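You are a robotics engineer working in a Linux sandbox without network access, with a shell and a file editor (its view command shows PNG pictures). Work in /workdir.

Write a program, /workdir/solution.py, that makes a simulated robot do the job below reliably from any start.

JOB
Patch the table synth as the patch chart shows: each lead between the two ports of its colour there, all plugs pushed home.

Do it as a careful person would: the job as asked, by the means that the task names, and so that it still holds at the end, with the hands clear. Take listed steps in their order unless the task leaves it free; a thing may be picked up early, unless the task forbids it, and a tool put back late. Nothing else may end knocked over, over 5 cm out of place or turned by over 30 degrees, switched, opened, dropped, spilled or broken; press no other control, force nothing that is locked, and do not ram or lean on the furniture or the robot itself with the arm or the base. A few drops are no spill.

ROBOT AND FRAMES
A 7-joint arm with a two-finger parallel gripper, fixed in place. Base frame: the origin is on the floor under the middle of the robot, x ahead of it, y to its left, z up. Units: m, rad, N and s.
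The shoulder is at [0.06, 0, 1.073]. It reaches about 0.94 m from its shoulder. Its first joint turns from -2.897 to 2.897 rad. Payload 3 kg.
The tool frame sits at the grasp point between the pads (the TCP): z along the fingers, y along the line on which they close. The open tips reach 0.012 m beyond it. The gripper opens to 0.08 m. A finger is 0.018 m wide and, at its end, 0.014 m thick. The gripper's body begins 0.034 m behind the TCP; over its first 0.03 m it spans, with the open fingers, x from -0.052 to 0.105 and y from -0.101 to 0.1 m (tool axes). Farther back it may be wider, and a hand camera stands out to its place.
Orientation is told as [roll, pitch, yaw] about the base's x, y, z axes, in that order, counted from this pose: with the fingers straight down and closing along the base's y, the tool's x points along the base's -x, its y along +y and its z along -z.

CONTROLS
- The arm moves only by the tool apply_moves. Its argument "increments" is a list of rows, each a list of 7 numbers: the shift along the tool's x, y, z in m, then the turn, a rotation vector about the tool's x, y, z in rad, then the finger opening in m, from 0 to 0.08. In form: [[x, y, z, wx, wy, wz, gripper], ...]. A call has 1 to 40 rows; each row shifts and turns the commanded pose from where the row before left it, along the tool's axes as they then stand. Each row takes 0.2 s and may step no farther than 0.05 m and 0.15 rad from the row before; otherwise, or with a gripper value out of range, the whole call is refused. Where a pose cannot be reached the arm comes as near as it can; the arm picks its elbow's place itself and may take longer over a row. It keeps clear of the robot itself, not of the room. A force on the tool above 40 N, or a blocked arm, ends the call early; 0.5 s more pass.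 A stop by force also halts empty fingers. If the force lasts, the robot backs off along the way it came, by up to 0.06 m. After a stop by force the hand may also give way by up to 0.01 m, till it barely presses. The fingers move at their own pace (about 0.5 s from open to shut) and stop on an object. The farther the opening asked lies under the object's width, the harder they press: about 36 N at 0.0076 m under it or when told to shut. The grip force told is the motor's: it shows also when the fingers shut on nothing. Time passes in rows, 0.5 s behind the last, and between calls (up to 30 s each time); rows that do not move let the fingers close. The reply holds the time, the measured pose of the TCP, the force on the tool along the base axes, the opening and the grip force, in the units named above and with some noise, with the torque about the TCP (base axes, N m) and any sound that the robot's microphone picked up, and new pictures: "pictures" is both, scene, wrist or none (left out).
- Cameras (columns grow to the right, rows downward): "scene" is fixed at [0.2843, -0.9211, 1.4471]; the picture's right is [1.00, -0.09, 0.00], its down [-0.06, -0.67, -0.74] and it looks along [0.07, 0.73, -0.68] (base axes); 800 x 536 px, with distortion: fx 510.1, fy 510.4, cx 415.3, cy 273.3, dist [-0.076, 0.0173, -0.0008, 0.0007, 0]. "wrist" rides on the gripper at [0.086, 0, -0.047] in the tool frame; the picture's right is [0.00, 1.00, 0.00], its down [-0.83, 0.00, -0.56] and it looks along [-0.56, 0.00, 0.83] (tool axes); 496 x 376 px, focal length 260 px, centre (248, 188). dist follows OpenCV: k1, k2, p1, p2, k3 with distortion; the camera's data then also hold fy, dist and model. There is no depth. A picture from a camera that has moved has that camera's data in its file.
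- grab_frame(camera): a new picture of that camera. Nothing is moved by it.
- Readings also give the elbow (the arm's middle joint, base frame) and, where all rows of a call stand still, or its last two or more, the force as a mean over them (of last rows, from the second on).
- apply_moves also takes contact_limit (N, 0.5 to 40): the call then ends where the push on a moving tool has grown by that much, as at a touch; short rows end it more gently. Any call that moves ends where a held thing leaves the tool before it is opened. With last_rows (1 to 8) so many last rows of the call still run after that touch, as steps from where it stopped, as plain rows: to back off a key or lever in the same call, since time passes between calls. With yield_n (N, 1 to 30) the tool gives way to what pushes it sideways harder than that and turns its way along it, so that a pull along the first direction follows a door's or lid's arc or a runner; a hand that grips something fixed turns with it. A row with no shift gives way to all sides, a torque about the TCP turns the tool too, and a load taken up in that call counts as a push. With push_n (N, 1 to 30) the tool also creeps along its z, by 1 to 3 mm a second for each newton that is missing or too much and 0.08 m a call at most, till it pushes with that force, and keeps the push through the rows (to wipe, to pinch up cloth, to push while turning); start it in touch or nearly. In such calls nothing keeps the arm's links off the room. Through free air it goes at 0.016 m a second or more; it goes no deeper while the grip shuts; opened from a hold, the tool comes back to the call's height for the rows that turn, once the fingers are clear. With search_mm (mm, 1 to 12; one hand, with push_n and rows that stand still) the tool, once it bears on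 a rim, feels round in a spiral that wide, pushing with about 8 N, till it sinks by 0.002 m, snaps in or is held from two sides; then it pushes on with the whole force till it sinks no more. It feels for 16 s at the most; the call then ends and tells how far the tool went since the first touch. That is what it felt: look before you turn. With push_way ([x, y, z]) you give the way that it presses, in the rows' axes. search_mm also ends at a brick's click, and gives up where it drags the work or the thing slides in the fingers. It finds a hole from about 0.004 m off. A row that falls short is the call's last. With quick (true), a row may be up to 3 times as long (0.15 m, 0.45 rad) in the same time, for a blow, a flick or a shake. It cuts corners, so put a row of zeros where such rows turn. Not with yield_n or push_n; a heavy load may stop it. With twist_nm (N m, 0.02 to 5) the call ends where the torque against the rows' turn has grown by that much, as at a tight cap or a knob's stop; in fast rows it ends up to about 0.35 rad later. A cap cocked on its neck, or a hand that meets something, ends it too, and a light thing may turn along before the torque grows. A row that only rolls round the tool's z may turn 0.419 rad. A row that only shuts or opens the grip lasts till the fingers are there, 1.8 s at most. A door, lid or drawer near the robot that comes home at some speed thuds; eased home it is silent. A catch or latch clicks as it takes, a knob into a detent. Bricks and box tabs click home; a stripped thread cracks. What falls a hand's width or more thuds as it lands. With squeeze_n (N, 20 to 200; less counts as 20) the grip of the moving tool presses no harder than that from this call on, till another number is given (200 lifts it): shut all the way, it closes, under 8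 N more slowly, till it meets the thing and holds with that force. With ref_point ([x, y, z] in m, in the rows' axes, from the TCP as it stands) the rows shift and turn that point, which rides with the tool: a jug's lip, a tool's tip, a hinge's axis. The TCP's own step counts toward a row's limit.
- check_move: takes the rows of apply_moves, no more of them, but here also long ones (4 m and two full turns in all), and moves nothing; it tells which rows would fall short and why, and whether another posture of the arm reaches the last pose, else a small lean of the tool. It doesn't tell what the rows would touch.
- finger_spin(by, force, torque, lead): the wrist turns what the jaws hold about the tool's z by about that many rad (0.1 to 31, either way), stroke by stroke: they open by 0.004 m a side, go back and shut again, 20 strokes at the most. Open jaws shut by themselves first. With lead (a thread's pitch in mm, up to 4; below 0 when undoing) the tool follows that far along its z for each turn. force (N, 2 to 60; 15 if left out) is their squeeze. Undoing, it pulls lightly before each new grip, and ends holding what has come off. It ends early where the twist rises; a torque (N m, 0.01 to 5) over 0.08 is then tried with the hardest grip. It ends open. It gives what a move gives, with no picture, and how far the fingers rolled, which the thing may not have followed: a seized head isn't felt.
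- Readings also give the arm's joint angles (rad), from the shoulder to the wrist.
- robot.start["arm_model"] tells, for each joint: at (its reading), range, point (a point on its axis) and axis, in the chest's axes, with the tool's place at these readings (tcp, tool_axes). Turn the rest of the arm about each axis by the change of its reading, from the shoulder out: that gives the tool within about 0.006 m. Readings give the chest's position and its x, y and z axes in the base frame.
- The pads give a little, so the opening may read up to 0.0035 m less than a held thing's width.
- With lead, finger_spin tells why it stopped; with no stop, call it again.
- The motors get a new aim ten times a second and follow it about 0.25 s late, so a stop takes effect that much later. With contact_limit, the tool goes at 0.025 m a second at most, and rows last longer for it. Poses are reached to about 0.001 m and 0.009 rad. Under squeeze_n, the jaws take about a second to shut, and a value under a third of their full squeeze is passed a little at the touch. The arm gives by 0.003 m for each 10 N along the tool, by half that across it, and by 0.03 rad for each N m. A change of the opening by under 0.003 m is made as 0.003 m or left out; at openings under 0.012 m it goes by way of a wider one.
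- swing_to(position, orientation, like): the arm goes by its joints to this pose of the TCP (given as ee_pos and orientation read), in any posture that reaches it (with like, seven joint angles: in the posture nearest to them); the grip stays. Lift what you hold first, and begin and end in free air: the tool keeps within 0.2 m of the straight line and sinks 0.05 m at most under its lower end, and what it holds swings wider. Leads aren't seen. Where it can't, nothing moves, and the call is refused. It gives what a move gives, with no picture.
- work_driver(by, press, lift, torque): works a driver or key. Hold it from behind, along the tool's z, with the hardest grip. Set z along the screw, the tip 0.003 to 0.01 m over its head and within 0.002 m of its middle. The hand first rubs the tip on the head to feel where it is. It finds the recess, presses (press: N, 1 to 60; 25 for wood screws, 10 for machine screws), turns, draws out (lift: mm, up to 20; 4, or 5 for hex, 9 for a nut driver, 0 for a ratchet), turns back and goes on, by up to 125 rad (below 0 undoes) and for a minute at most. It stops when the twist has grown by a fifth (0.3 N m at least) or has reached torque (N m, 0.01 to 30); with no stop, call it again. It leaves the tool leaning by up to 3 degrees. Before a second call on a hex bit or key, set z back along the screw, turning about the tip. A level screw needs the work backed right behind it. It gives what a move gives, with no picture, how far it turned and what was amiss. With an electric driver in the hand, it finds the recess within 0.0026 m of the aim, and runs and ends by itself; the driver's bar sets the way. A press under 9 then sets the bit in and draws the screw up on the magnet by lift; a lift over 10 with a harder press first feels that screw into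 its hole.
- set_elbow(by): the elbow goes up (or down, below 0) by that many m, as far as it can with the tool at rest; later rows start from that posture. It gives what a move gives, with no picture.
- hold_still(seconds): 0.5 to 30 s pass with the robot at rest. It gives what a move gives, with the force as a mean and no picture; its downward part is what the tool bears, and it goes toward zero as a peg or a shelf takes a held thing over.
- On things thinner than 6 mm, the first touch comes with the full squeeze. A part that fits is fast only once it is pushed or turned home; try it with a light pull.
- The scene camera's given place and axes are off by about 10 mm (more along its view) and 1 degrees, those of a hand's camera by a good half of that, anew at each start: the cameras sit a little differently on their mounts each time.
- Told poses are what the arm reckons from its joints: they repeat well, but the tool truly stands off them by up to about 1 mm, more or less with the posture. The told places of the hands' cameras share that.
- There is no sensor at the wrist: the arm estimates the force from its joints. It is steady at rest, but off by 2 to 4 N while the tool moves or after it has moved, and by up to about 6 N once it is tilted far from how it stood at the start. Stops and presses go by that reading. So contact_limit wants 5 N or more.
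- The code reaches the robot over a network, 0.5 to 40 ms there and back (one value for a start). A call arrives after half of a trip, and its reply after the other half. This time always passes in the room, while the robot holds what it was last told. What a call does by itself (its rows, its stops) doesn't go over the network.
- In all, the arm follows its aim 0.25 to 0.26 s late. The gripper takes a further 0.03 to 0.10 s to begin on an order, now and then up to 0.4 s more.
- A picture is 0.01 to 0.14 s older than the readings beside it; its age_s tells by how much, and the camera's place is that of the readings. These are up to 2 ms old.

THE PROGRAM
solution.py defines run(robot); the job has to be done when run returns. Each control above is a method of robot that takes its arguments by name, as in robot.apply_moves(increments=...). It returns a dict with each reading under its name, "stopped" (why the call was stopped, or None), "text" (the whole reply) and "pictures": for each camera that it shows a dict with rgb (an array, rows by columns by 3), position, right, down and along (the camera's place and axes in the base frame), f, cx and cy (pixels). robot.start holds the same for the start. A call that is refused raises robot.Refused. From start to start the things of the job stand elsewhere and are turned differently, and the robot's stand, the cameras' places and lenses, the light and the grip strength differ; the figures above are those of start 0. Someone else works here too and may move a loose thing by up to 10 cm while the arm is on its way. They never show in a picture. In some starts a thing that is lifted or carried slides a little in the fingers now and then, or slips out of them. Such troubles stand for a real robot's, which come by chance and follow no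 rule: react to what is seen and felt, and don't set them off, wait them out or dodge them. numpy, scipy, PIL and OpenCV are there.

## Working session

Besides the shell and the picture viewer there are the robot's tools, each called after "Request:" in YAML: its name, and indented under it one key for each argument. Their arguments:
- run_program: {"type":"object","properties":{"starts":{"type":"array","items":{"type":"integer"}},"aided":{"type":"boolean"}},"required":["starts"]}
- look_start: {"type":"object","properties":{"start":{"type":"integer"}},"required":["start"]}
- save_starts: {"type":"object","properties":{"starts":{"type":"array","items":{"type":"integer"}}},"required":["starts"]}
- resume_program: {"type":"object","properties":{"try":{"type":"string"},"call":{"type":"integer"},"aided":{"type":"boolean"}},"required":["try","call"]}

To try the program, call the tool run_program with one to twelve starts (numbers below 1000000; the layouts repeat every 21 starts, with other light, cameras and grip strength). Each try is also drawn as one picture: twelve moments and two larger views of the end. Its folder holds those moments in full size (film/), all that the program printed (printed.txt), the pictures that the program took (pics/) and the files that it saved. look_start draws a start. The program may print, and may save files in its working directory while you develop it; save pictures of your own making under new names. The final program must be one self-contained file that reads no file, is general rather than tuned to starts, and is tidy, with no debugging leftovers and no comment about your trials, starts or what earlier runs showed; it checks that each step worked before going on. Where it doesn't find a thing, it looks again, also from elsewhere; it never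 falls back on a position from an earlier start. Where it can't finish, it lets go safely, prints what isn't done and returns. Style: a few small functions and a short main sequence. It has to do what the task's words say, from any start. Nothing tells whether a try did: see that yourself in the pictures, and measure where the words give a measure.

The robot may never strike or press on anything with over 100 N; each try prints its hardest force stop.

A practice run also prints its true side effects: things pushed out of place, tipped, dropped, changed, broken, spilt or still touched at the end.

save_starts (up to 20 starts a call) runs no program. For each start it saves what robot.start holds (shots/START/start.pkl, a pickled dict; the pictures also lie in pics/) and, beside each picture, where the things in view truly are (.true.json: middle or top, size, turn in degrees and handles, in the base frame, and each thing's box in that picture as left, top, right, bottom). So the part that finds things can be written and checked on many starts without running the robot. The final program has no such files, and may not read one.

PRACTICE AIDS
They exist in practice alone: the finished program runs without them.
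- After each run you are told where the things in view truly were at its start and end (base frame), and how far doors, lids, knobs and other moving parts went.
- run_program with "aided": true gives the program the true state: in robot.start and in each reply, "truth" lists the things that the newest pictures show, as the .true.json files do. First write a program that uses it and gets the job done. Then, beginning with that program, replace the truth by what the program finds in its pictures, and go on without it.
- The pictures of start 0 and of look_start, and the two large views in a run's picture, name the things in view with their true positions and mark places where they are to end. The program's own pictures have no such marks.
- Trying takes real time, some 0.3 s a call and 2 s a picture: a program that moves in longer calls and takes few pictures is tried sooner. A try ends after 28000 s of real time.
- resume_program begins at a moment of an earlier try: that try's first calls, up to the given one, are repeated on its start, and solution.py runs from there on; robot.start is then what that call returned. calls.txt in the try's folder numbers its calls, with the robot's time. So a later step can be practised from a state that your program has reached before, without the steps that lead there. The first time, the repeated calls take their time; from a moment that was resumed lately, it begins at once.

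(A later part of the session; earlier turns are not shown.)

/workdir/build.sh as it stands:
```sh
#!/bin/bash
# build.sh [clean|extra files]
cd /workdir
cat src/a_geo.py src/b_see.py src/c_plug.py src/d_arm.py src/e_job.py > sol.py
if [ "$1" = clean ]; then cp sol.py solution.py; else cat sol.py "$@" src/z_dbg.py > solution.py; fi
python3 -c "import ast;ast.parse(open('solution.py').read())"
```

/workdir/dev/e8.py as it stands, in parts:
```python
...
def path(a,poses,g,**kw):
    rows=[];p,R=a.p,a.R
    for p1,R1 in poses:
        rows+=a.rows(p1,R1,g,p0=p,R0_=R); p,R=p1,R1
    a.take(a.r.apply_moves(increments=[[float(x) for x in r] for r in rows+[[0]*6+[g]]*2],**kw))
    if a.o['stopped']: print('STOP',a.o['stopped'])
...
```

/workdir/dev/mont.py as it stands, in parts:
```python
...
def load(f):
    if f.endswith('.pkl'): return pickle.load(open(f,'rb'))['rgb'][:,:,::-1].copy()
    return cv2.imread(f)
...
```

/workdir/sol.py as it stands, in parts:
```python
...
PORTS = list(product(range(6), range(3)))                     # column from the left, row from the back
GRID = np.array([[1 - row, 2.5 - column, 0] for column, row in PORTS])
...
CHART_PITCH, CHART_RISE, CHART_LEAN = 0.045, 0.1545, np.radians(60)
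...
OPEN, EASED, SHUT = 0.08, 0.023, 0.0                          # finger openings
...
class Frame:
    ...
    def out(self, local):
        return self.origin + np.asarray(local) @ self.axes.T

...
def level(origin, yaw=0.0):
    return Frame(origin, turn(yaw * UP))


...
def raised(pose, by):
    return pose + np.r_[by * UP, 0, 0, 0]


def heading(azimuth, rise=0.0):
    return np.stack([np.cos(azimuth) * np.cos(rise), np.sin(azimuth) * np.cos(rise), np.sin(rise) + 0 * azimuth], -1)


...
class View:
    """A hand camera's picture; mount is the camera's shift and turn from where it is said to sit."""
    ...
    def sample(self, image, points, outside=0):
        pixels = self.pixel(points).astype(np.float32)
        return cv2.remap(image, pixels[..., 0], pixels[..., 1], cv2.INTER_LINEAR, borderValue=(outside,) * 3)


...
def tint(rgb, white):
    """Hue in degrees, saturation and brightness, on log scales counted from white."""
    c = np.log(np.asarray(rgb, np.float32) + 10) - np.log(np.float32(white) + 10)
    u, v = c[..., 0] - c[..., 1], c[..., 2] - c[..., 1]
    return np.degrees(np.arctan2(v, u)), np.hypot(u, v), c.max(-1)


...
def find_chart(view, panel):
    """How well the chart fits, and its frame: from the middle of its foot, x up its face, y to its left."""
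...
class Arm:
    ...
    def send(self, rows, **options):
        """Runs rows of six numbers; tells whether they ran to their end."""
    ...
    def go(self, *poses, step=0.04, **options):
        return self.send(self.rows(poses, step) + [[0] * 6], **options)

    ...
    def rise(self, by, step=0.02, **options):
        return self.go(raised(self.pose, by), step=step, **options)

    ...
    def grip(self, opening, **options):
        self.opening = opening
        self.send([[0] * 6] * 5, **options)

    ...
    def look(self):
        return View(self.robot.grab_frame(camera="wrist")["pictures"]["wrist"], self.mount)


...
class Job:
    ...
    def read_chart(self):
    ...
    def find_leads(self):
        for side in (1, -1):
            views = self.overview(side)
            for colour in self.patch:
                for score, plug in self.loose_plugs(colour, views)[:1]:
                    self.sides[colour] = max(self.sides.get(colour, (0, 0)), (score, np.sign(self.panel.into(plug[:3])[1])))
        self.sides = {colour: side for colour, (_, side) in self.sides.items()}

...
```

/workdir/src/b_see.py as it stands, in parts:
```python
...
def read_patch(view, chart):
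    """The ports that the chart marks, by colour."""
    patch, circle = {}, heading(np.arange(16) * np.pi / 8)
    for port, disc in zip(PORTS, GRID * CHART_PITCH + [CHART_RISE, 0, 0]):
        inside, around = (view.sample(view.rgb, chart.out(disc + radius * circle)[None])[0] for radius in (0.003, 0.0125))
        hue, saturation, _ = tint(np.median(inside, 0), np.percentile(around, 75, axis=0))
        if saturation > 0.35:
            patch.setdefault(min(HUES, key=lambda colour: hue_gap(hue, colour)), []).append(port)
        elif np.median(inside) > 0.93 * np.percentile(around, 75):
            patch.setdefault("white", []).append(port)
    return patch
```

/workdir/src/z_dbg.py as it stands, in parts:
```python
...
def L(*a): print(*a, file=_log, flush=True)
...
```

Request:
run_program:
  starts: [0,6,14,17]
  aided: true

```text
start 0: the program ran to its end; ended at 19 s after 94 calls; force stops 0; side effects: none; picture: runs/017_start0/film.png
truly, at the start (base frame, m): red lead middle [0.458, 0.152, 0.733]; red plug middle [0.461, 0.03, 0.737], turned 19.0 degrees; red plug middle [0.497, 0.036, 0.737], turned 24.0 degrees; yellow lead middle [0.321, -0.586, 0.733]; yellow plug middle [0.312, -0.464, 0.737], turned 168.0 degrees; yellow plug middle [0.348, -0.466, 0.737], turned 45.0 degrees; orange lead middle [0.313, 0.221, 0.733]; orange plug middle [0.305, 0.098, 0.737], turned 174.0 degrees; orange plug middle [0.341, 0.101, 0.737], turned 150.0 degrees; purple lead middle [0.566, -0.544, 0.733]; purple plug middle [0.506, -0.437, 0.737], turned -167.0 degrees; purple plug middle [0.539, -0.424, 0.737], turned 70.0 degrees; blue lead middle [0.575, 0.206, 0.733]; blue plug middle [0.575, 0.083, 0.737], turned 25.0 degrees; blue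 plug middle [0.61, 0.088, 0.737], turned 175.0 degrees; green lead middle [0.414, 0.228, 0.735]
truly, at the end (base frame, m): red lead middle [0.458, 0.152, 0.733]; red plug middle [0.461, 0.03, 0.737], turned 19.0 degrees; red plug middle [0.497, 0.036, 0.737], turned 24.0 degrees; yellow lead middle [0.321, -0.586, 0.733]; yellow plug middle [0.312, -0.464, 0.737], turned 168.0 degrees; yellow plug middle [0.348, -0.466, 0.737], turned 45.0 degrees; orange lead middle [0.313, 0.221, 0.733]; orange plug middle [0.305, 0.098, 0.737], turned 174.0 degrees; orange plug middle [0.341, 0.101, 0.737], turned 150.0 degrees; purple lead middle [0.566, -0.544, 0.733]; purple plug middle [0.506, -0.437, 0.737], turned -167.0 degrees; purple plug middle [0.539, -0.424, 0.737], turned 70.0 degrees; blue lead middle [0.575, 0.206, 0.733]; blue plug middle [0.575, 0.083, 0.737], turned 25.0 degrees; blue plug middle [0.61, 0.088, 0.737], turned 175.0 degrees; green lead middle [0.414, 0.228, 0.735]

start 6: the program ran to its end; ended at 17 s after 94 calls; force stops 0; side effects: none; picture: runs/017_start6/film.png
truly, at the start (base frame, m): red lead middle [0.457, 0.108, 0.735]; red plug middle [0.468, -0.012, 0.737], turned -174.0 degrees; red plug middle [0.499, -0.009, 0.737], turned -167.0 degrees; yellow lead middle [0.318, -0.588, 0.733]; yellow plug middle [0.318, -0.465, 0.737], turned 164.0 degrees; yellow plug middle [0.353, -0.471, 0.737], turned 41.0 degrees; orange lead middle [0.365, 0.181, 0.734]; orange plug middle [0.309, 0.069, 0.737], turned 157.0 degrees; orange plug middle [0.344, 0.065, 0.737], turned 160.0 degrees; purple lead middle [0.456, -0.585, 0.734]; purple plug middle [0.5, -0.471, 0.737], turned 150.0 degrees; purple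 plug middle [0.533, -0.488, 0.737], turned 151.0 degrees; blue lead middle [0.544, 0.152, 0.733]; blue plug middle [0.558, 0.03, 0.737], turned 32.0 degrees; blue plug middle [0.593, 0.04, 0.737], turned -178.0 degrees; green lead middle [0.403, 0.135, 0.735]
truly, at the end (base frame, m): red lead middle [0.457, 0.108, 0.735]; red plug middle [0.468, -0.012, 0.737], turned -174.0 degrees; red plug middle [0.499, -0.009, 0.737], turned -167.0 degrees; yellow lead middle [0.318, -0.588, 0.733]; yellow plug middle [0.318, -0.465, 0.737], turned 164.0 degrees; yellow plug middle [0.353, -0.471, 0.737], turned 41.0 degrees; orange lead middle [0.365, 0.181, 0.734]; orange plug middle [0.309, 0.069, 0.737], turned 157.0 degrees; orange plug middle [0.344, 0.065, 0.737], turned 160.0 degrees; purple lead middle [0.456, -0.585, 0.734]; purple plug middle [0.5, -0.471, 0.737], turned 150.0 degrees; purple plug middle [0.533, -0.488, 0.737], turned 151.0 degrees; blue lead middle [0.544, 0.152, 0.733]; blue plug middle [0.558, 0.03, 0.737], turned 32.0 degrees; blue plug middle [0.593, 0.04, 0.737], turned -178.0 degrees; green lead middle [0.403, 0.135, 0.735]

start 14: the program ran to its end; ended at 18 s after 94 calls; force stops 0; side effects: none; picture: runs/017_start14/film.png
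truly, at the start (base frame, m): red lead middle [0.479, 0.152, 0.733]; red plug middle [0.458, 0.032, 0.737], turned 15.0 degrees; red plug middle [0.494, 0.03, 0.737], turned 13.0 degrees; yellow lead middle [0.376, -0.62, 0.733]; yellow plug middle [0.333, -0.505, 0.737], turned -179.0 degrees; yellow plug middle [0.368, -0.497, 0.737], turned 55.0 degrees; orange lead middle [0.282, 0.151, 0.733]; orange plug middle [0.302, 0.03, 0.737], turned -164.0 degrees; orange plug middle [0.337, 0.042, 0.737], turned -165.0 degrees; purple lead middle [0.54, -0.561, 0.736]; purple plug middle [0.533, -0.438, 0.737], turned -175.0 degrees; purple plug middle [0.571, -0.447, 0.737], turned 162.0 degrees; blue lead middle [0.565, 0.134, 0.733]; blue plug middle [0.534, 0.015, 0.737], turned 10.0 degrees; blue plug middle [0.569, 0.011, 0.737], turned 160.0 degrees; green lead middle [0.422, 0.134, 0.733]
truly, at the end (base frame, m): red lead middle [0.479, 0.152, 0.733]; red plug middle [0.458, 0.032, 0.737], turned 15.0 degrees; red plug middle [0.494, 0.03, 0.737], turned 13.0 degrees; yellow lead middle [0.376, -0.62, 0.733]; yellow plug middle [0.333, -0.505, 0.737], turned -179.0 degrees; yellow plug middle [0.368, -0.497, 0.737], turned 55.0 degrees; orange lead middle [0.282, 0.151, 0.733]; orange plug middle [0.302, 0.03, 0.737], turned -164.0 degrees; orange plug middle [0.337, 0.042, 0.737], turned -165.0 degrees; purple lead middle [0.54, -0.561, 0.736]; purple plug middle [0.533, -0.438, 0.737], turned -175.0 degrees; purple plug middle [0.571, -0.447, 0.737], turned 162.0 degrees; blue lead middle [0.565, 0.134, 0.733]; blue plug middle [0.534, 0.015, 0.737], turned 10.0 degrees; blue plug middle [0.569, 0.011, 0.737], turned 160.0 degrees; green lead middle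 [0.422, 0.134, 0.733]

start 17: the program ran to its end; ended at 15 s after 94 calls; force stops 0; side effects: none; picture: runs/017_start17/film.png
truly, at the start (base frame, m): red lead middle [0.467, 0.251, 0.733]; red plug middle [0.457, 0.129, 0.737], turned 20.0 degrees; red plug middle [0.493, 0.131, 0.737], turned 18.0 degrees; yellow lead middle [0.321, -0.483, 0.733]; yellow plug middle [0.303, -0.361, 0.737], turned 172.0 degrees; yellow plug middle [0.339, -0.361, 0.737], turned 49.0 degrees; orange lead middle [0.341, 0.256, 0.734]; orange plug middle [0.299, 0.139, 0.737], turned 118.0 degrees; orange plug middle [0.334, 0.135, 0.737], turned -175.0 degrees; purple lead middle [0.521, -0.5, 0.733]; purple plug middle [0.509, -0.377, 0.737], turned 169.0 degrees; purple plug middle [0.545, -0.379, 0.737], turned 46.0 degrees; blue lead middle [0.537, 0.275, 0.733]; blue plug middle [0.546, 0.152, 0.737], turned 29.0 degrees; blue plug middle [0.581, 0.16, 0.737], turned 179.0 degrees; green lead middle [0.376, 0.226, 0.734]
truly, at the end (base frame, m): red lead middle [0.467, 0.251, 0.733]; red plug middle [0.457, 0.129, 0.737], turned 20.0 degrees; red plug middle [0.493, 0.131, 0.737], turned 18.0 degrees; yellow lead middle [0.321, -0.483, 0.733]; yellow plug middle [0.303, -0.361, 0.737], turned 172.0 degrees; yellow plug middle [0.339, -0.361, 0.737], turned 49.0 degrees; orange lead middle [0.341, 0.256, 0.734]; orange plug middle [0.299, 0.139, 0.737], turned 118.0 degrees; orange plug middle [0.334, 0.135, 0.737], turned -175.0 degrees; purple lead middle [0.521, -0.5, 0.733]; purple plug middle [0.509, -0.377, 0.737], turned 169.0 degrees; purple plug middle [0.545, -0.379, 0.737], turned 46.0 degrees; blue lead middle [0.537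, 0.275, 0.733]; blue plug middle [0.546, 0.152, 0.737], turned 29.0 degrees; blue plug middle [0.581, 0.16, 0.737], turned 179.0 degrees; green lead middle [0.376, 0.226, 0.734]
```

```bash
cd /workdir; for s in 0 14; do grep -v "^  *[0-9]* {" runs/017_start$s/log.txt | cut -c1-260; done; for s in 6 17; do head -6 runs/017_start$s/log.txt; grep -A4 swing runs/017_start$s/log.txt | cut -c1-200; done
```

```text
plug [0.34  0.113 0.737] radius 0.301941451484814 az -1.4886768929159677
[-0.0013  0.0001  0.2217  0.002  -0.001   0.0001]
joints [-0.091, -0.661, 0.702, 2.885, 0.106, 0.937, -1.251] elbow [-0.079, 0.0661, 1.361]
 roll 0 ['ok', 'ok', 'ok', 'ok']
 roll 0.12 ['ok', 'ok', 'ok', 'ok']
 roll -0.12 ['ok', 'ok', 'ok', 'ok']
set_elbow -0.03 clock: 11.0
ee_pos: [0.339, 0.1137, 0.9637]
orientation: [0.002, 0.349, 1.649]
force: [1.3, 0.8, 0.6]
moment: [-0.18, 0.05, -0.18]
gripper_width: 0.08
grasp_force: 0.1
joint angles: [1.452, -0.806, -0
joints [1.452, -0.806, -0.918, 2.806, -0.899, 1.349, -0.442] elbow [0.1021, -0.1998, 1.3281]
 roll 0 ['ok', 'ok', 'ok', 'ok']
 roll 0.12 ['ok', 'ok', 'ok', 'ok']
 roll -0.12 ['ok', 'ok', 'ok', 'ok']
set_elbow -0.05 clock: 12.2
ee_pos: [0.3388, 0.1137, 0.9634]
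orientation: [0.002, 0.349, 1.649]
force: [1.3, 0.3, 0.1]
moment: [-0.3, 0.05, -0.21]
gripper_width: 0.08
grasp_force: 0.0
joint angles: [1.611, -0.981, -1
joints [1.611, -0.981, -1.049, 2.786, -1.014, 1.513, -0.342] elbow [0.1411, -0.2373, 1.2828]
 roll 0 ['ok', 'ok', 'ok', 'ok']
 roll 0.12 ['ok', 'ok', 'ok', 'ok']
 roll -0.12 ['ok', 'ok', 'ok', 'ok']
set_elbow -0.05 clock: 13.5
ee_pos: [0.3388, 0.1138, 0.9634]
orientation: [0.002, 0.349, 1.649]
force: [1.0, 0.9, -0.4]
moment: [-0.11, 0.08, -0.19]
gripper_width: 0.08
grasp_force: 0.1
joint angles: [1.714, -1.138, 
joints [1.714, -1.138, -1.117, 2.77, -1.094, 1.66, -0.271] elbow [0.172, -0.258, 1.238]
 roll 0 ['ok', 'ok', 'ok', 'ok']
 roll 0.12 ['ok', 'ok', 'ok', 'ok']
 roll -0.12 ['ok', 'ok', 'ok', 'ok']
set_elbow 0.2 clock: 15.6
ee_pos: [0.3386, 0.1139, 0.9632]
orientation: [0.002, 0.349, 1.651]
force: [0.6, -0.4, 0.4]
moment: [-0.04, -0.03, 0.01]
gripper_width: 0.08
grasp_force: 0.1
joint angles: [0.895, -0.55, -
joints [0.895, -0.55, -0.374, 2.852, -0.571, 1.072, -0.716] elbow [0.0207, -0.0959, 1.3829]
 roll 0 ['ok', 'ok', 'ok', 'ok']
 roll 0.12 ['ok', 'ok', 'ok', 'ok']
 roll -0.12 ['ok', 'ok', 'ok', 'ok']
swing 0.1 clock: 17.3
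ee_pos: [0.3402, 0.1136, 0.8422]
orientation: [0.002, 0.347, 1.654]
force: [0.7, 0.6, 1.4]
moment: [-0.28, 0.05, 0.0]
gripper_width: 0.08
grasp_force: 0.1
joint angles: [1.26, -0.141, -0.8 [ 0.0002  0.0006  0.1002  0.002  -0.003   0.0011]
joints [1.26, -0.141, -0.841, 2.887, -0.787, 0.632, -0.517] elbow [0.1218, -0.01, 1.3941]
 roll 0 ['ok', 'ok', 'ok', 'ok']
 roll 0.12 ['ok', 'ok', 'ok', 'ok']
 roll -0.12 ['ok', 'ok', 'ok', 'ok']
swing 0.05 clock: 19.1
ee_pos: [0.3398, 0.1132, 0.7916]
orientation: [-0.003, 0.352, 1.649]
force: [-0.6, 0.3, 1.0]
moment: [-0.28, -0.26, 0.13]
gripper_width: 0.08
grasp_force: 0.0
joint angles: [0.703, 0.119,  [-0.0002  0.0002  0.0496 -0.003   0.002  -0.0039]
joints [0.703, 0.119, -0.283, 2.855, -0.824, 0.415, -0.433] elbow [0.1629, 0.0581, 1.3771]
 roll 0 ['ok', 'ok', 'ok', 'ok']
 roll 0.12 ['ok', 'ok', 'ok', 'ok']
 roll -0.12 ['ok', 'ok', 'ok', 'ok']
  pic 001_end
plug [0.3333 0.0534 0.737 ] radius 0.27844984957891683 az -1.2555816270441853
[ 0.0007  0.0017  0.2204 -0.002   0.001  -0.    ]
joints [0.447, -0.709, -0.093, 3.018, -0.524, 0.922, -1.169] elbow [-0.0661, -0.0691, 1.3659]
 roll 0 ['short by 0.13 m a*', 'ok', 'ok', 'ok']
 roll 0.12 ['ok', 'ok', 'ok', 'ok']
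 roll -0.12 ['short by 0.004 m *', 'short by 0.004 m *', 'short by 0.184 m *', 'ok']
set_elbow -0.03 clock: 8.6
ee_pos: [0.3335, 0.0552, 0.9624]
orientation: [-0.002, 0.351, 1.885]
force: [-2.2, 0.9, 3.2]
moment: [-0.03, -0.17, 0.03]
gripper_width: 0.08
grasp_force: 0.1
joint angles: [0.909, -0.812, 
joints [0.909, -0.812, -0.593, 2.978, -0.864, 1.14, -0.915] elbow [-0.015, -0.172, 1.3398]
 roll 0 ['short by 0.129 m *', 'ok', 'ok', 'ok']
 roll 0.12 ['ok', 'ok', 'ok', 'ok']
 roll -0.12 ['short by 0.004 m *', 'short by 0.004 m *', 'short by 0.182 m *', 'ok']
set_elbow -0.05 clock: 10.1
ee_pos: [0.334, 0.0546, 0.9625]
orientation: [-0.001, 0.349, 1.885]
force: [0.2, 2.4, 0.7]
moment: [-0.32, 0.05, -0.11]
gripper_width: 0.08
grasp_force: 0.0
joint angles: [1.187, -0.993, -
joints [1.187, -0.993, -0.857, 2.95, -1.047, 1.365, -0.773] elbow [0.0302, -0.242, 1.2911]
 roll 0 ['short by 0.13 m a*', 'ok', 'ok', 'ok']
 roll 0.12 ['ok', 'ok', 'ok', 'ok']
 roll -0.12 ['short by 0.005 m *', 'short by 0.004 m *', 'short by 0.189 m *', 'ok']
set_elbow -0.05 clock: 11.4
ee_pos: [0.3346, 0.0545, 0.9625]
orientation: [-0.003, 0.347, 1.883]
force: [-1.0, -1.1, 1.1]
moment: [0.16, -0.03, -0.11]
gripper_width: 0.08
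grasp_force: 0.1
joint angles: [1.344, -1.168
joints [1.344, -1.168, -0.988, 2.93, -1.155, 1.553, -0.689] elbow [0.066, -0.2808, 1.239]
 roll 0 ['short by 0.138 m *', 'ok', 'ok', 'ok']
 roll 0.12 ['ok', 'ok', 'ok', 'ok']
 roll -0.12 ['short by 0.01 m a*', 'short by 0.01 m a*', 'short by 0.189 m *', 'ok']
set_elbow 0.2 clock: 13.6
ee_pos: [0.3341, 0.055, 0.9624]
orientation: [-0.002, 0.349, 1.885]
force: [-0.4, -0.4, 2.2]
moment: [-0.11, 0.08, -0.02]
gripper_width: 0.08
grasp_force: 0.1
joint angles: [0.518, -0.714,
joints [0.518, -0.714, -0.176, 3.012, -0.583, 0.948, -1.126] elbow [-0.059, -0.0851, 1.3651]
 roll 0 ['short by 0.133 m *', 'ok', 'ok', 'ok']
 roll 0.12 ['ok', 'ok', 'ok', 'ok']
 roll -0.12 ['short by 0.004 m *', 'short by 0.004 m *', 'short by 0.184 m *', 'ok']
swing 0.1 clock: 15.6
ee_pos: [0.3335, 0.0538, 0.8423]
orientation: [-0.007, 0.347, 1.882]
force: [0.5, -2.1, 2.2]
moment: [0.07, 0.23, 0.07]
gripper_width: 0.08
grasp_force: 0.1
joint angles: [0.876, -0.237, - [ 0.0002  0.0004  0.1003 -0.007  -0.003  -0.004 ]
joints [0.876, -0.237, -0.712, 3.004, -1.129, 0.557, -0.661] elbow [0.0929, -0.0449, 1.3949]
 roll 0 ['short by 0.11 m a*', 'ok', 'ok', 'ok']
 roll 0.12 ['ok', 'ok', 'ok', 'ok']
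 roll -0.12 ['short by 0.079 m *', 'short by 0.065 m *', 'short by 0.175 m *', 'ok']
swing 0.05 clock: 17.3
ee_pos: [0.3334, 0.0531, 0.7921]
orientation: [0.002, 0.349, 1.883]
force: [0.5, -0.4, 2.9]
moment: [0.05, 0.15, 0.03]
gripper_width: 0.08
grasp_force: 0.0
joint angles: [0.489, 0.077, -0. [ 0.0001 -0.0003  0.0501  0.002  -0.001  -0.003 ]
joints [0.489, 0.077, -0.325, 2.925, -1.299, 0.335, -0.442] elbow [0.1629, 0.0251, 1.3819]
 roll 0 ['short by 0.136 m *', 'ok', 'ok', 'ok']
 roll 0.12 ['ok', 'ok', 'ok', 'ok']
 roll -0.12 ['short by 0.105 m *', 'short by 0.086 m *', 'short by 0.048 m *', 'ok']
  pic 001_end
plug [0.3478 0.0764 0.737 ] radius 0.2977983751834042 az -1.8964890421105285
[ 0.0007 -0.0004  0.22   -0.002   0.001   0.0049]
joints [0.241, -0.489, 0.162, 2.836, -0.225, 1.026, -0.735] elbow [-0.017, -0.0051, 1.39]
 roll 0 ['ok', 'ok', 'ok', 'ok']
 roll 0.12 ['ok', 'ok', 'ok', 'ok']
 roll -0.12 ['ok', 'ok', 'ok', 'ok']
swing 0.1 clock: 15.7
ee_pos: [0.3477, 0.0762, 0.8421]
orientation: [-0.002, 0.353, 1.25]
force: [0.5, -1.5, 1.2]
moment: [0.16, -0.14, -0.19]
--
swing 0.05 clock: 17.0
ee_pos: [0.3476, 0.0763, 0.7921]
orientation: [0.0, 0.351, 1.25]
force: [0.9, -2.6, 2.2]
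moment: [0.29, -0.08, -0.12]
plug [0.3364 0.1468 0.737 ] radius 0.31296087683044455 az -1.773841544048362
[-0.0005  0.0005  0.2196 -0.003  -0.004  -0.0008]
joints [0.707, -0.415, -0.101, 2.772, -0.318, 1.063, -0.555] elbow [0.0261, -0.04, 1.3952]
 roll 0 ['ok', 'ok', 'ok', 'ok']
 roll 0.12 ['ok', 'ok', 'ok', 'ok']
 roll -0.12 ['ok', 'ok', 'ok', 'ok']
swing 0.1 clock: 13.3
ee_pos: [0.3359, 0.1467, 0.8416]
orientation: [-0.003, 0.351, 1.363]
force: [0.8, -0.5, -0.2]
moment: [0.06, 0.13, 0.03]
--
swing 0.05 clock: 14.4
ee_pos: [0.3368, 0.147, 0.7922]
orientation: [-0.003, 0.353, 1.363]
force: [-0.9, -0.8, -0.8]
moment: [-0.01, -0.02, 0.09]
```

```bash
cd /workdir; cat > dev/t6.py <<'E'
import sys,glob,pickle; sys.path.insert(0,'.')
from sol import *
np.set_printoptions(precision=2,suppress=True,linewidth=200)
for d in sorted(glob.glob('runs/016_*')):
    last=pickle.load(open(glob.glob(d+'/*find_leads.pkl')[0],'rb'))
    panel=level(*last['panel'])
    for f in sorted(glob.glob(d+'/*read_chart.pkl')):
        p=pickle.load(open(f,'rb')); view=View(p,p['mount'])
        fit,chart=find_chart(view,panel)
        circle=heading(np.arange(16)*np.pi/8); out=[]
        for port, disc in zip(PORTS, GRID * CHART_PITCH + [CHART_RISE, 0, 0]):
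            inside, around = (view.sample(view.rgb, chart.out(disc + radius * circle)[None])[0] for radius in (0.003, 0.0125))
            hue, saturation, _ = tint(np.median(inside, 0), np.percentile(around, 75, axis=0))
            if saturation<=0.35: out.append((port,round(float(np.median(inside)/np.percentile(around,75)),2),int(np.percentile(around,75))))
        print(f,round(fit,2),out)
E
./build.sh; python3 dev/t6.py; ls runs/008_start5 | head -40
```

```text
runs/016_start0/005_read_chart.pkl 0.64 [((0, 2), 0.88, 255), ((2, 2), 0.9, 255), ((3, 2), 0.91, 255), ((4, 2), 1.0, 255), ((5, 0), 1.0, 255), ((5, 2), 0.9, 255)]
runs/016_start0/006_read_chart.pkl 0.67 [((0, 2), 0.91, 255), ((2, 2), 0.93, 255), ((3, 2), 0.93, 255), ((4, 2), 1.0, 255), ((5, 0), 1.0, 255), ((5, 2), 0.93, 255)]
runs/016_start0/007_read_chart.pkl 0.64 [((0, 2), 0.92, 255), ((2, 2), 0.94, 255), ((3, 2), 0.94, 255), ((4, 2), 1.0, 255), ((5, 0), 1.0, 255), ((5, 2), 0.94, 255)]
runs/016_start0/008_read_chart.pkl 0.63 [((0, 2), 0.89, 255), ((2, 2), 0.92, 255), ((3, 2), 0.93, 255), ((4, 2), 1.0, 255), ((5, 0), 1.0, 255), ((5, 2), 0.93, 255)]
runs/016_start0/009_read_chart.pkl 0.73 [((0, 2), 0.9, 255), ((2, 2), 0.92, 255), ((3, 2), 0.93, 255), ((4, 2), 1.0, 255), ((5, 0), 1.0, 255), ((5, 2), 0.92, 255)]
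runs/016_start1/005_read_chart.pkl 0.6 [((0, 2), 0.8, 229), ((2, 2), 0.8, 227), ((3, 2), 0.79, 227), ((4, 2), 1.03, 230), ((5, 0), 1.03, 232), ((5, 2), 0.81, 229)]
runs/016_start1/006_read_chart.pkl 0.67 [((0, 2), 0.81, 236), ((2, 2), 0.8, 236), ((3, 2), 0.79, 239), ((4, 2), 1.02, 241), ((5, 0), 1.03, 241), ((5, 2), 0.8, 240)]
runs/016_start2/005_read_chart.pkl 0.61 [((0, 2), 0.81, 197), ((2, 2), 0.8, 198), ((3, 2), 0.8, 198), ((4, 2), 1.03, 198), ((5, 0), 1.03, 206), ((5, 2), 0.81, 200)]
runs/016_start2/006_read_chart.pkl 0.69 [((0, 2), 0.81, 185), ((2, 2), 0.82, 185), ((3, 2), 0.8, 186), ((4, 2), 1.03, 188), ((5, 0), 1.02, 192), ((5, 2), 0.8, 189)]
runs/016_start3/005_read_chart.pkl 0.67 [((0, 2), 0.8, 217), ((2, 2), 0.81, 221), ((3, 2), 0.81, 220), ((4, 2), 1.01, 218), ((5, 0), 1.03, 220), ((5, 2), 0.81, 218)]
runs/016_start3/006_read_chart.pkl 0.71 [((0, 2), 0.81, 206), ((2, 2), 0.83, 211), ((3, 2), 0.83, 211), ((4, 2), 1.01, 209), ((5, 0), 1.02, 212), ((5, 2), 0.81, 210)]
cal.pkl
cal0.pkl
cal1.pkl
cal2.pkl
calls.txt
chart.pkl
film
film.png
find.pkl
left.pkl
pics
printed.txt
right.pkl
solution.py
```

```bash
cd /workdir; python3 - <<'E'
import pickle,numpy as np,cv2
p=pickle.load(open('runs/016_start0/007_read_chart.pkl','rb'))
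a=cv2.resize(p['rgb'],None,fx=2,fy=2,interpolation=cv2.INTER_CUBIC)
l=pickle.load(open('runs/008_start5/left.pkl','rb'))
print(type(l), l.keys() if isinstance(l,dict) else len(l))
q=l if 'rgb' in l else l['pictures']['wrist']
b=cv2.resize(q['rgb'],None,fx=2,fy=2,interpolation=cv2.INTER_CUBIC)
cv2.imwrite('v/a.png',np.hstack([a,b])[...,::-1])
E
```

```text
<class 'dict'> dict_keys(['position', 'right', 'down', 'along', 'f', 'cx', 'cy', 'age_s', 'rgb', 'p', 'R', 'truth', 'g'])
```

View /workdir/v/a.png

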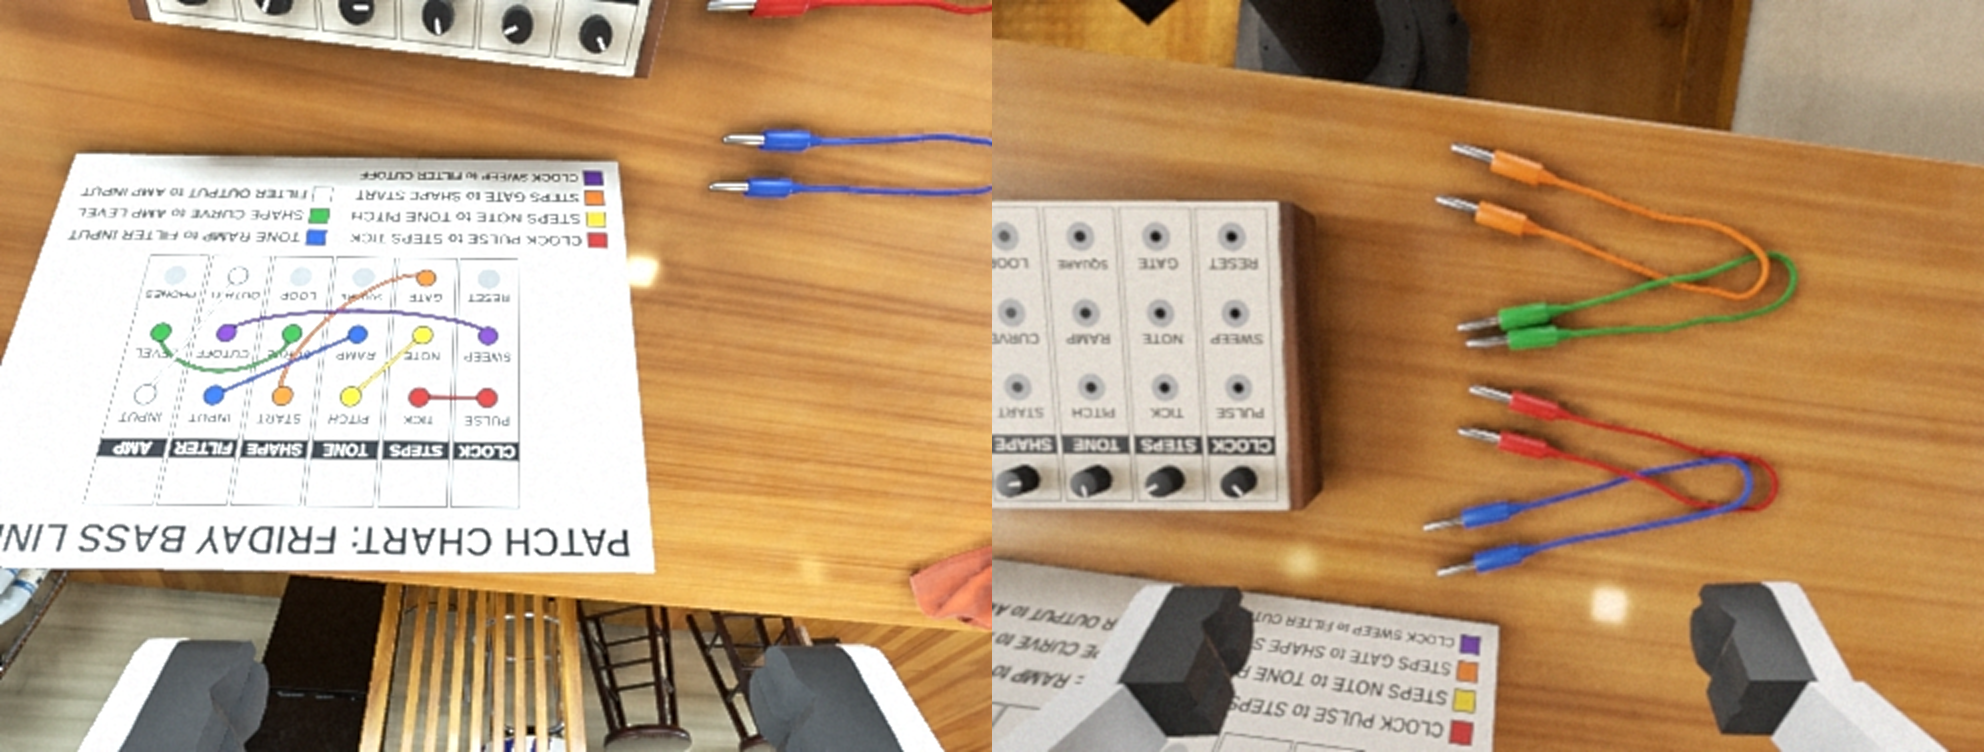

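```bash
cd /workdir; sed -i 's/> 0.93 \* np.percentile/> 0.975 * np.percentile/' src/b_see.py; sed -n 262,285p runs/016_start0/log.txt | cut -c1-220; grep -n -B22 "^! push_home" runs/016_start1/log.txt | head -50 | cut -c1-220; grep -h -A12 "^> push_home" runs/016_start2/log.txt | grep push_n | cut -c1-170 | head -24
```

```text
< pick [[ 0.     -0.      0.0092], [ 0.9997 -0.     -0.0255], 0.0420] cpu 0.4
> stand_up [[ 0.     -0.      0.0092], [ 0.9997 -0.     -0.0255], 0.0420] call 235 t 334.3
   238 {} [0.4871, -0.0362, 0.8119] [-0.003, -0.012, 1.641] F [1.2, 5.7, -1.1] 0.0134  None
< stand_up [-0.003   0.      0.0512] cpu 0.1
> measure_tip [[4, 0], [-0.003   0.      0.0512], 1.6390] call 240 t 349.0
  pic 060_measure_tip
   truth in hand blue plug [-0.006  -0.0003  0.013 ] 7
  pic 061_measure_tip
   truth in hand blue plug [-0.0066 -0.0002  0.013 ] 7
< find_pin [0.71918124, 0.0006, 0.0213, 0.0523] cpu 0.0
< measure_tip [-0.003   0.0006  0.0523] cpu 0.2
> enter [[4, 0], [-0.003   0.0006  0.0523], 1.6390] call 248 t 357.5
   250 {'contact_limit': 6} [0.4793, -0.2727, 0.8169] [0.002, -0.002, 1.639] F [0.3, 1.1, 0.7] 0.0132  stopped in row 7: the force on the tool changed by as much as was asked; th
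> push_home [[4, 0]] call 250 t 360.5
   251 {'push_n': 29, 'yield_n': 1} [0.4795, -0.2729, 0.8168] [0.005, -0.005, 1.642] F [-1.6, 0.5, 29.7] 0.0132  None
   252 {'push_n': 29, 'yield_n': 1} [0.4793, -0.2729, 0.8167] [0.003, -0.007, 1.641] F [0.4, -0.1, 29.0] 0.0132  None
   253 {'push_n': 29, 'yield_n': 1} [0.4792, -0.2729, 0.8167] [0.003, -0.007, 1.641] F [0.0, -0.2, 29.0] 0.0132  None
   254 {'push_n': 29, 'yield_n': 1} [0.4792, -0.2729, 0.8167] [0.003, -0.007, 1.641] F [0.2, -0.1, 29.0] 0.0132  None
   255 {'push_n': 29, 'yield_n': 1} [0.4793, -0.273, 0.8166] [0.007, -0.009, 1.642] F [-1.6, 2.3, 29.8] 0.0132  None
   256 {'push_n': 29, 'yield_n': 1} [0.4792, -0.273, 0.8166] [0.003, -0.009, 1.641] F [0.4, 1.7, 29.5] 0.0132  None
   257 {'push_n': 29, 'yield_n': 1} [0.4791, -0.273, 0.8166] [0.003, -0.009, 1.643] F [0.2, 1.7, 29.4] 0.0132  None
   258 {'push_n': 29, 'yield_n': 1} [0.4791, -0.273, 0.8166] [0.002, -0.009, 1.643] F [1.0, 1.4, 26.4] 0.0132  None
! push_home: a plug does not snap home
! patch_plug: a plug does not snap home
112-< best_grasp [[0.3513 0.3516 0.7445 0.     0.35   1.7266], 0.0230, [-0.003   0.      0.0083], [0.9394 0.     0.3429], 0.0500] cpu 0.0
113-< pick [[-0.003   0.      0.0083], [0.9394 0.     0.3429], 0.0500] cpu 0.2
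114-> stand_up [[-0.003   0.      0.0083], [0.9394 0.     0.3429], 0.0500] call 104 t 177.9
115-< stand_up [-0.003   0.      0.0583] cpu 0.1
116-> measure_tip [[1, 2], [-0.003   0.      0.0583], 1.4050] call 109 t 190.1
117-  pic 027_measure_tip
118-   truth in hand orange plug [-0.0057 -0.0002  0.0261] 5
119-  pic 028_measure_tip
120-   truth in hand orange plug [-0.0049 -0.0002  0.026 ] 5
121-< find_pin [0.70122784, -0.0001, 0.0318, 0.0643] cpu 0.0
122-< measure_tip [-0.003  -0.0001  0.0643] cpu 0.2
123-> enter [[1, 2], [-0.003  -0.0001  0.0643], 1.4050] call 117 t 197.1
124-   120 {'contact_limit': 6} [0.4435, 0.1585, 0.8287] [0.005, 0.0, 1.402] F [-2.8, 0.8, -2.1] 0.0127  stopped in row 7: the force on the tool changed by as much as was asked; th
125-> push_home [[1, 2]] call 120 t 201.1
126-   121 {'push_n': 29, 'yield_n': 1} [0.4441, 0.1577, 0.8282] [0.009, -0.019, 1.396] F [-3.5, -1.4, 26.8] 0.0127  None
127-   122 {'push_n': 29, 'yield_n': 1} [0.444, 0.1576, 0.8281] [0.009, -0.021, 1.396] F [-2.2, 0.4, 29.6] 0.0127  None
128-   123 {'push_n': 29, 'yield_n': 1} [0.4439, 0.1576, 0.828] [0.009, -0.021, 1.396] F [-2.3, 0.1, 29.8] 0.0127  None
129-   124 {'push_n': 29, 'yield_n': 1} [0.4439, 0.1575, 0.828] [0.009, -0.021, 1.396] F [-2.1, 0.3, 29.5] 0.0127  None
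130-   125 {'push_n': 29, 'yield_n': 1} [0.4439, 0.1575, 0.828] [0.009, -0.021, 1.396] F [-2.3, 0.3, 29.7] 0.0127  None
131-   126 {'push_n': 29, 'yield_n': 1} [0.4439, 0.1574, 0.8279] [0.009, -0.021, 1.396] F [-2.3, 0.5, 29.4] 0.0127  None
132-   127 {'push_n': 29, 'yield_n': 1} [0.4439, 0.1574, 0.8278] [0.009, -0.021, 1.396] F [-2.3, 0.5, 29.3] 0.0127  None
133-   128 {'push_n': 29, 'yield_n': 1} [0.4439, 0.1574, 0.8278] [0.009, -0.021, 1.396] F [-2.2, 0.3, 29.5] 0.0127  None
134:! push_home: a plug does not snap home
   52 {'push_n': 29, 'yield_n': 1} [0.5137, 0.098, 0.8077] [0.007, -0.005, -1.679] F [-1.2, 2.9, 12.0] 0.013  None
   53 {'push_n': 29, 'yield_n': 1} [0.5138, 0.0981, 0.8026] [0.007, -0.012, -1.681] F [-3.9, 0.5, 28.2] 0.013 snap None
   165 {'push_n': 29, 'yield_n': 1} [0.4217, 0.1457, 0.8167] [0.0, -0.009, 1.47] F [3.1, 0.2, 8.9] 0.013  None
   166 {'push_n': 29, 'yield_n': 1} [0.4221, 0.1447, 0.8065] [0.003, -0.019, 1.47] F [0.9, 2.0, 15.0] 0.013  None
   167 {'push_n': 29, 'yield_n': 1} [0.4219, 0.1447, 0.8025] [0.004, -0.023, 1.469] F [-1.2, 0.4, 28.8] 0.013 snap None
   234 {'push_n': 29, 'yield_n': 1} [0.4656, 0.097, 0.826] [-0.004, -0.014, 1.473] F [-0.2, 1.4, 27.1] 0.013  None
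   235 {'push_n': 29, 'yield_n': 1} [0.4653, 0.0967, 0.8257] [-0.004, -0.017, 1.473] F [0.3, 1.2, 29.4] 0.013  None
   236 {'push_n': 29, 'yield_n': 1} [0.4653, 0.0967, 0.8256] [-0.004, -0.017, 1.473] F [0.4, 1.2, 29.3] 0.013  None
   237 {'push_n': 29, 'yield_n': 1} [0.4653, 0.0967, 0.8256] [-0.004, -0.017, 1.473] F [0.5, 1.2, 29.3] 0.013  None
   238 {'push_n': 29, 'yield_n': 1} [0.4653, 0.0967, 0.8256] [-0.004, -0.017, 1.473] F [0.4, 1.1, 29.1] 0.013  None
   239 {'push_n': 29, 'yield_n': 1} [0.4653, 0.0967, 0.8256] [-0.004, -0.017, 1.473] F [0.3, 1.2, 29.1] 0.013  None
   240 {'push_n': 29, 'yield_n': 1} [0.4652, 0.0967, 0.8256] [-0.004, -0.017, 1.473] F [0.5, 1.0, 29.1] 0.013  None
   241 {'push_n': 29, 'yield_n': 1} [0.4652, 0.0967, 0.8256] [-0.004, -0.017, 1.473] F [0.3, 1.1, 28.9] 0.013  None
   291 {'push_n': 29, 'yield_n': 1} [0.4657, 0.094, 0.8276] [0.004, -0.015, 1.468] F [0.7, -1.2, 27.8] 0.013  None
   292 {'push_n': 29, 'yield_n': 1} [0.4657, 0.094, 0.8276] [0.004, -0.015, 1.468] F [0.3, -1.0, 28.5] 0.013  None
   293 {'push_n': 29, 'yield_n': 1} [0.4657, 0.094, 0.8275] [0.004, -0.015, 1.468] F [0.2, -1.2, 29.2] 0.013  None
   294 {'push_n': 29, 'yield_n': 1} [0.4657, 0.0938, 0.8274] [0.003, -0.018, 1.47] F [0.6, 1.2, 28.4] 0.013  None
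   295 {'push_n': 29, 'yield_n': 1} [0.4658, 0.0938, 0.8273] [0.004, -0.016, 1.468] F [0.2, -1.2, 29.1] 0.013  None
   296 {'push_n': 29, 'yield_n': 1} [0.4658, 0.0936, 0.8271] [0.004, -0.017, 1.468] F [0.5, 1.2, 28.3] 0.013  None
   297 {'push_n': 29, 'yield_n': 1} [0.4657, 0.0936, 0.8271] [0.004, -0.017, 1.468] F [0.5, 1.1, 28.3] 0.013  None
   298 {'push_n': 29, 'yield_n': 1} [0.4655, 0.0939, 0.8264] [0.005, -0.016, 1.468] F [0.3, -0.2, 27.1] 0.013  None
   347 {'push_n': 29, 'yield_n': 1} [0.4617, 0.0464, 0.8285] [0.0, -0.017, 1.465] F [0.5, 0.9, 24.8] 0.013  None
   348 {'push_n': 29, 'yield_n': 1} [0.4613, 0.046, 0.8278] [0.0, -0.018, 1.463] F [-0.4, -1.1, 30.8] 0.013  None
   349 {'push_n': 29, 'yield_n': 1} [0.4593, 0.0439, 0.8202] [0.003, -0.012, 1.469] F [1.8, -2.1, 11.1] 0.0132  None
```

```bash
cd /workdir; cat > dev/e11.py <<'E'

def run(robot):
    job = Job(robot); arm = job.arm; arm.opening = SHUT
    def show(tag): r = arm.reading; L(tag, r['clock'], r['ee_pos'], r['orientation'], r['force'], r['moment'], r.get('heard', ''))
    show('start')
    arm.send([[0] * 6] * 5, push_n=29, yield_n=1); show('push')
    for sway in (-0.002, -0.002, -0.002, 0.006, 0.002, 0.002):
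        arm.send([[sway / 3, 0, 0, 0, 0, 0]] * 3 + [[0] * 6] * 2, push_n=15); show(f'sway {sway}')
        z = arm.pose[2]
        if z < 0.82: break
    for _ in range(4):
        arm.send([[0] * 6] * 5, push_n=29, yield_n=1); show('push')
        if 'snap' in str(arm.reading.get('heard')): break
    arm.rise(0.0003 * arm.reading["force"][2]); show('relieved'); home = arm.pose
    arm.grip(EASED); arm.rise(0.08); arm.look()
    arm.go(raised(home, 0.02)); arm.go(raised(home, -0.003), step=0.005, contact_limit=7); arm.grip(SHUT); show('gripped')
    for _ in range(14):
        arm.send([[0, 0, -0.0015, 0, 0, 0], [0] * 6, [0] * 6]); show('pull')
    arm.rise(0.03); arm.look()
E
./build.sh dev/e11.py
```

```text
(no output)
```

Request:
resume_program:
  try: "016_start1"
  call: 120
  aided: true

```text
start 1: the program ran to its end; ended at 241 s after 33 calls; force stops 0; side effects: synth was pushed out of place; synth orange lead a is still touched; picture: runs/018_start1/film.png
truly, at the start (base frame, m): red lead middle [0.524, 0.446, 0.733]; red plug middle [0.513, 0.324, 0.737], turned 20.0 degrees; red plug middle [0.549, 0.325, 0.737], turned 18.0 degrees; yellow lead middle [0.381, -0.28, 0.733]; yellow plug middle [0.376, -0.157, 0.737], turned 166.0 degrees; yellow plug middle [0.412, -0.161, 0.737], turned 43.0 degrees; orange lead middle [0.351, 0.457, 0.733]; orange plug middle [0.354, 0.335, 0.737], turned 179.0 degrees; orange plug middle [0.389, 0.341, 0.737], turned 155.0 degrees; purple lead middle [0.605, -0.281, 0.733]; purple plug middle [0.549, -0.172, 0.737], turned -169.0 degrees; purple plug middle [0.583, -0.16, 0.737], turned 68.0 degrees; blue lead middle [0.591, 0.458, 0.733]; blue plug middle [0.606, 0.336, 0.737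], turned 32.0 degrees; blue plug middle [0.641, 0.346, 0.737], turned -177.0 degrees; green lead middle [0.466, 0.442, 0.733]
truly, at the end (base frame, m): yellow lead middle [0.469, 0.107, 0.854]; yellow plug middle [0.522, 0.104, 0.801], turned -102.0 degrees; yellow plug middle [0.482, 0.156, 0.821], turned -116.0 degrees; orange lead middle [0.497, 0.227, 0.821]; orange plug middle [0.435, 0.16, 0.831], turned -90.0 degrees; orange plug middle [0.388, 0.288, 0.738], turned -117.0 degrees; purple lead middle [0.605, -0.281, 0.733]; purple plug middle [0.549, -0.172, 0.737], turned -169.0 degrees; purple plug middle [0.583, -0.16, 0.737], turned 68.0 degrees; blue lead middle [0.591, 0.458, 0.733]; blue plug middle [0.606, 0.336, 0.737], turned 32.0 degrees; blue plug middle [0.641, 0.346, 0.737], turned -177.0 degrees; green lead middle [0.466, 0.442, 0.733]; white lead middle [0.464, -0.322, 0.733]; white plug middle [0.466, -0.2, 0.737], turned -1.0 degrees; white plug middle [0.501, -0.206, 0.737], turned 159.0 degrees
```

```bash
cd /workdir; grep -v "^  *[0-9]* {" runs/018_start1/log.txt | cut -c1-200
```

```text
start 201.1 [0.4431, 0.1585, 0.8288] [0.005, 0.0, 1.402] [-2.8, 0.8, -2.1] [-0.05, -0.43, 0.21] 
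push 202.6 [0.4442, 0.1578, 0.828] [0.009, -0.019, 1.396] [-3.5, -1.4, 26.8] [0.33, -0.36, 0.12] 
sway -0.002 204.1 [0.4439, 0.1579, 0.828] [0.007, -0.014, 1.395] [-1.3, -5.7, 14.2] [0.28, -0.5, 0.07] 
sway -0.002 205.6 [0.4438, 0.158, 0.828] [0.007, -0.012, 1.393] [-1.4, -9.5, 14.9] [0.27, -0.52, 0.07] 
sway -0.002 207.1 [0.444, 0.158, 0.828] [0.01, -0.009, 1.393] [-3.9, -13.2, 16.2] [0.1, -0.48, -0.01] 
sway 0.006 208.7 [0.4437, 0.1579, 0.828] [0.007, -0.012, 1.396] [0.2, 0.3, 13.0] [0.09, -0.52, 0.0] 
sway 0.002 210.2 [0.4432, 0.156, 0.8254] [0.011, -0.017, 1.396] [-1.9, 1.4, 15.5] [0.36, -0.25, 0.27] 
sway 0.002 211.7 [0.4422, 0.1542, 0.8185] [0.007, -0.014, 1.398] [1.8, 3.5, 10.2] [0.09, -0.31, 0.14] 
push 213.2 [0.4425, 0.1537, 0.8108] [0.014, -0.023, 1.398] [1.1, 1.8, 18.2] [0.3, -0.06, -0.08] 
push 214.7 [0.4425, 0.1538, 0.8066] [0.005, -0.009, 1.407] [0.1, 0.6, 30.1] [0.11, -0.18, 0.23] snap
relieved 215.7 [0.4422, 0.1535, 0.8067] [0.004, -0.006, 1.41] [4.5, 4.0, 0.9] [0.07, -0.31, 0.12] 
  pic 001_
gripped 224.2 [0.4427, 0.1539, 0.8056] [-0.01, -0.009, 1.403] [-1.3, -0.1, 2.8] [0.33, -0.07, 0.29] 
pull 225.3 [0.4426, 0.1539, 0.8057] [-0.012, -0.007, 1.403] [0.3, -0.2, -3.8] [0.28, -0.13, 0.28] 
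pull 226.5 [0.4425, 0.154, 0.8057] [-0.012, -0.007, 1.403] [0.3, -0.3, -7.6] [0.25, -0.13, 0.28] 
pull 227.6 [0.442, 0.1543, 0.8062] [-0.012, -0.005, 1.403] [0.4, -0.1, -14.3] [0.21, -0.13, 0.28] 
pull 228.7 [0.4421, 0.154, 0.8072] [-0.01, -0.005, 1.403] [1.5, -0.2, -15.3] [0.21, -0.21, 0.15] 
pull 229.8 [0.4422, 0.1541, 0.8086] [-0.009, -0.003, 1.402] [1.4, 0.2, -14.9] [0.02, -0.17, -0.07] 
pull 230.9 [0.4424, 0.1534, 0.8097] [-0.005, -0.004, 1.403] [1.0, -0.3, -16.1] [0.02, -0.06, -0.03] 
pull 232.1 [0.4423, 0.153, 0.8111] [-0.004, -0.004, 1.403] [1.0, -1.2, -18.1] [-0.01, -0.01, 0.05] 
pull 233.2 [0.4426, 0.1532, 0.8124] [-0.002, -0.004, 1.401] [0.9, -1.8, -18.0] [-0.01, -0.02, 0.1] 
pull 234.3 [0.4419, 0.1523, 0.8136] [0.0, -0.002, 1.401] [0.9, -2.7, -18.4] [-0.37, 0.15, 0.15] 
pull 235.4 [0.4426, 0.1523, 0.8147] [0.002, -0.002, 1.401] [1.0, -2.5, -19.2] [-0.17, 0.27, 0.13] 
pull 236.5 [0.4424, 0.152, 0.8163] [0.004, -0.002, 1.4] [3.1, -4.5, -20.7] [-0.23, 0.33, 0.15] 
pull 237.6 [0.4429, 0.1518, 0.8177] [0.004, 0.0, 1.4] [3.4, -4.6, -20.7] [-0.23, 0.29, 0.23] 
pull 238.8 [0.4422, 0.1511, 0.819] [0.005, 0.0, 1.4] [3.7, -3.3, -22.6] [-0.15, 0.33, 0.1] 
pull 239.9 [0.4423, 0.1512, 0.8205] [0.007, 0.0, 1.4] [2.9, -3.5, -22.0] [-0.27, 0.21, 0.05] 
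  pic 002_
   truth in hand orange plug [-0.0066  0.0054  0.0283] 16
  pic 003_end
   truth in hand orange plug [-0.0066  0.0054  0.0283] 16
```

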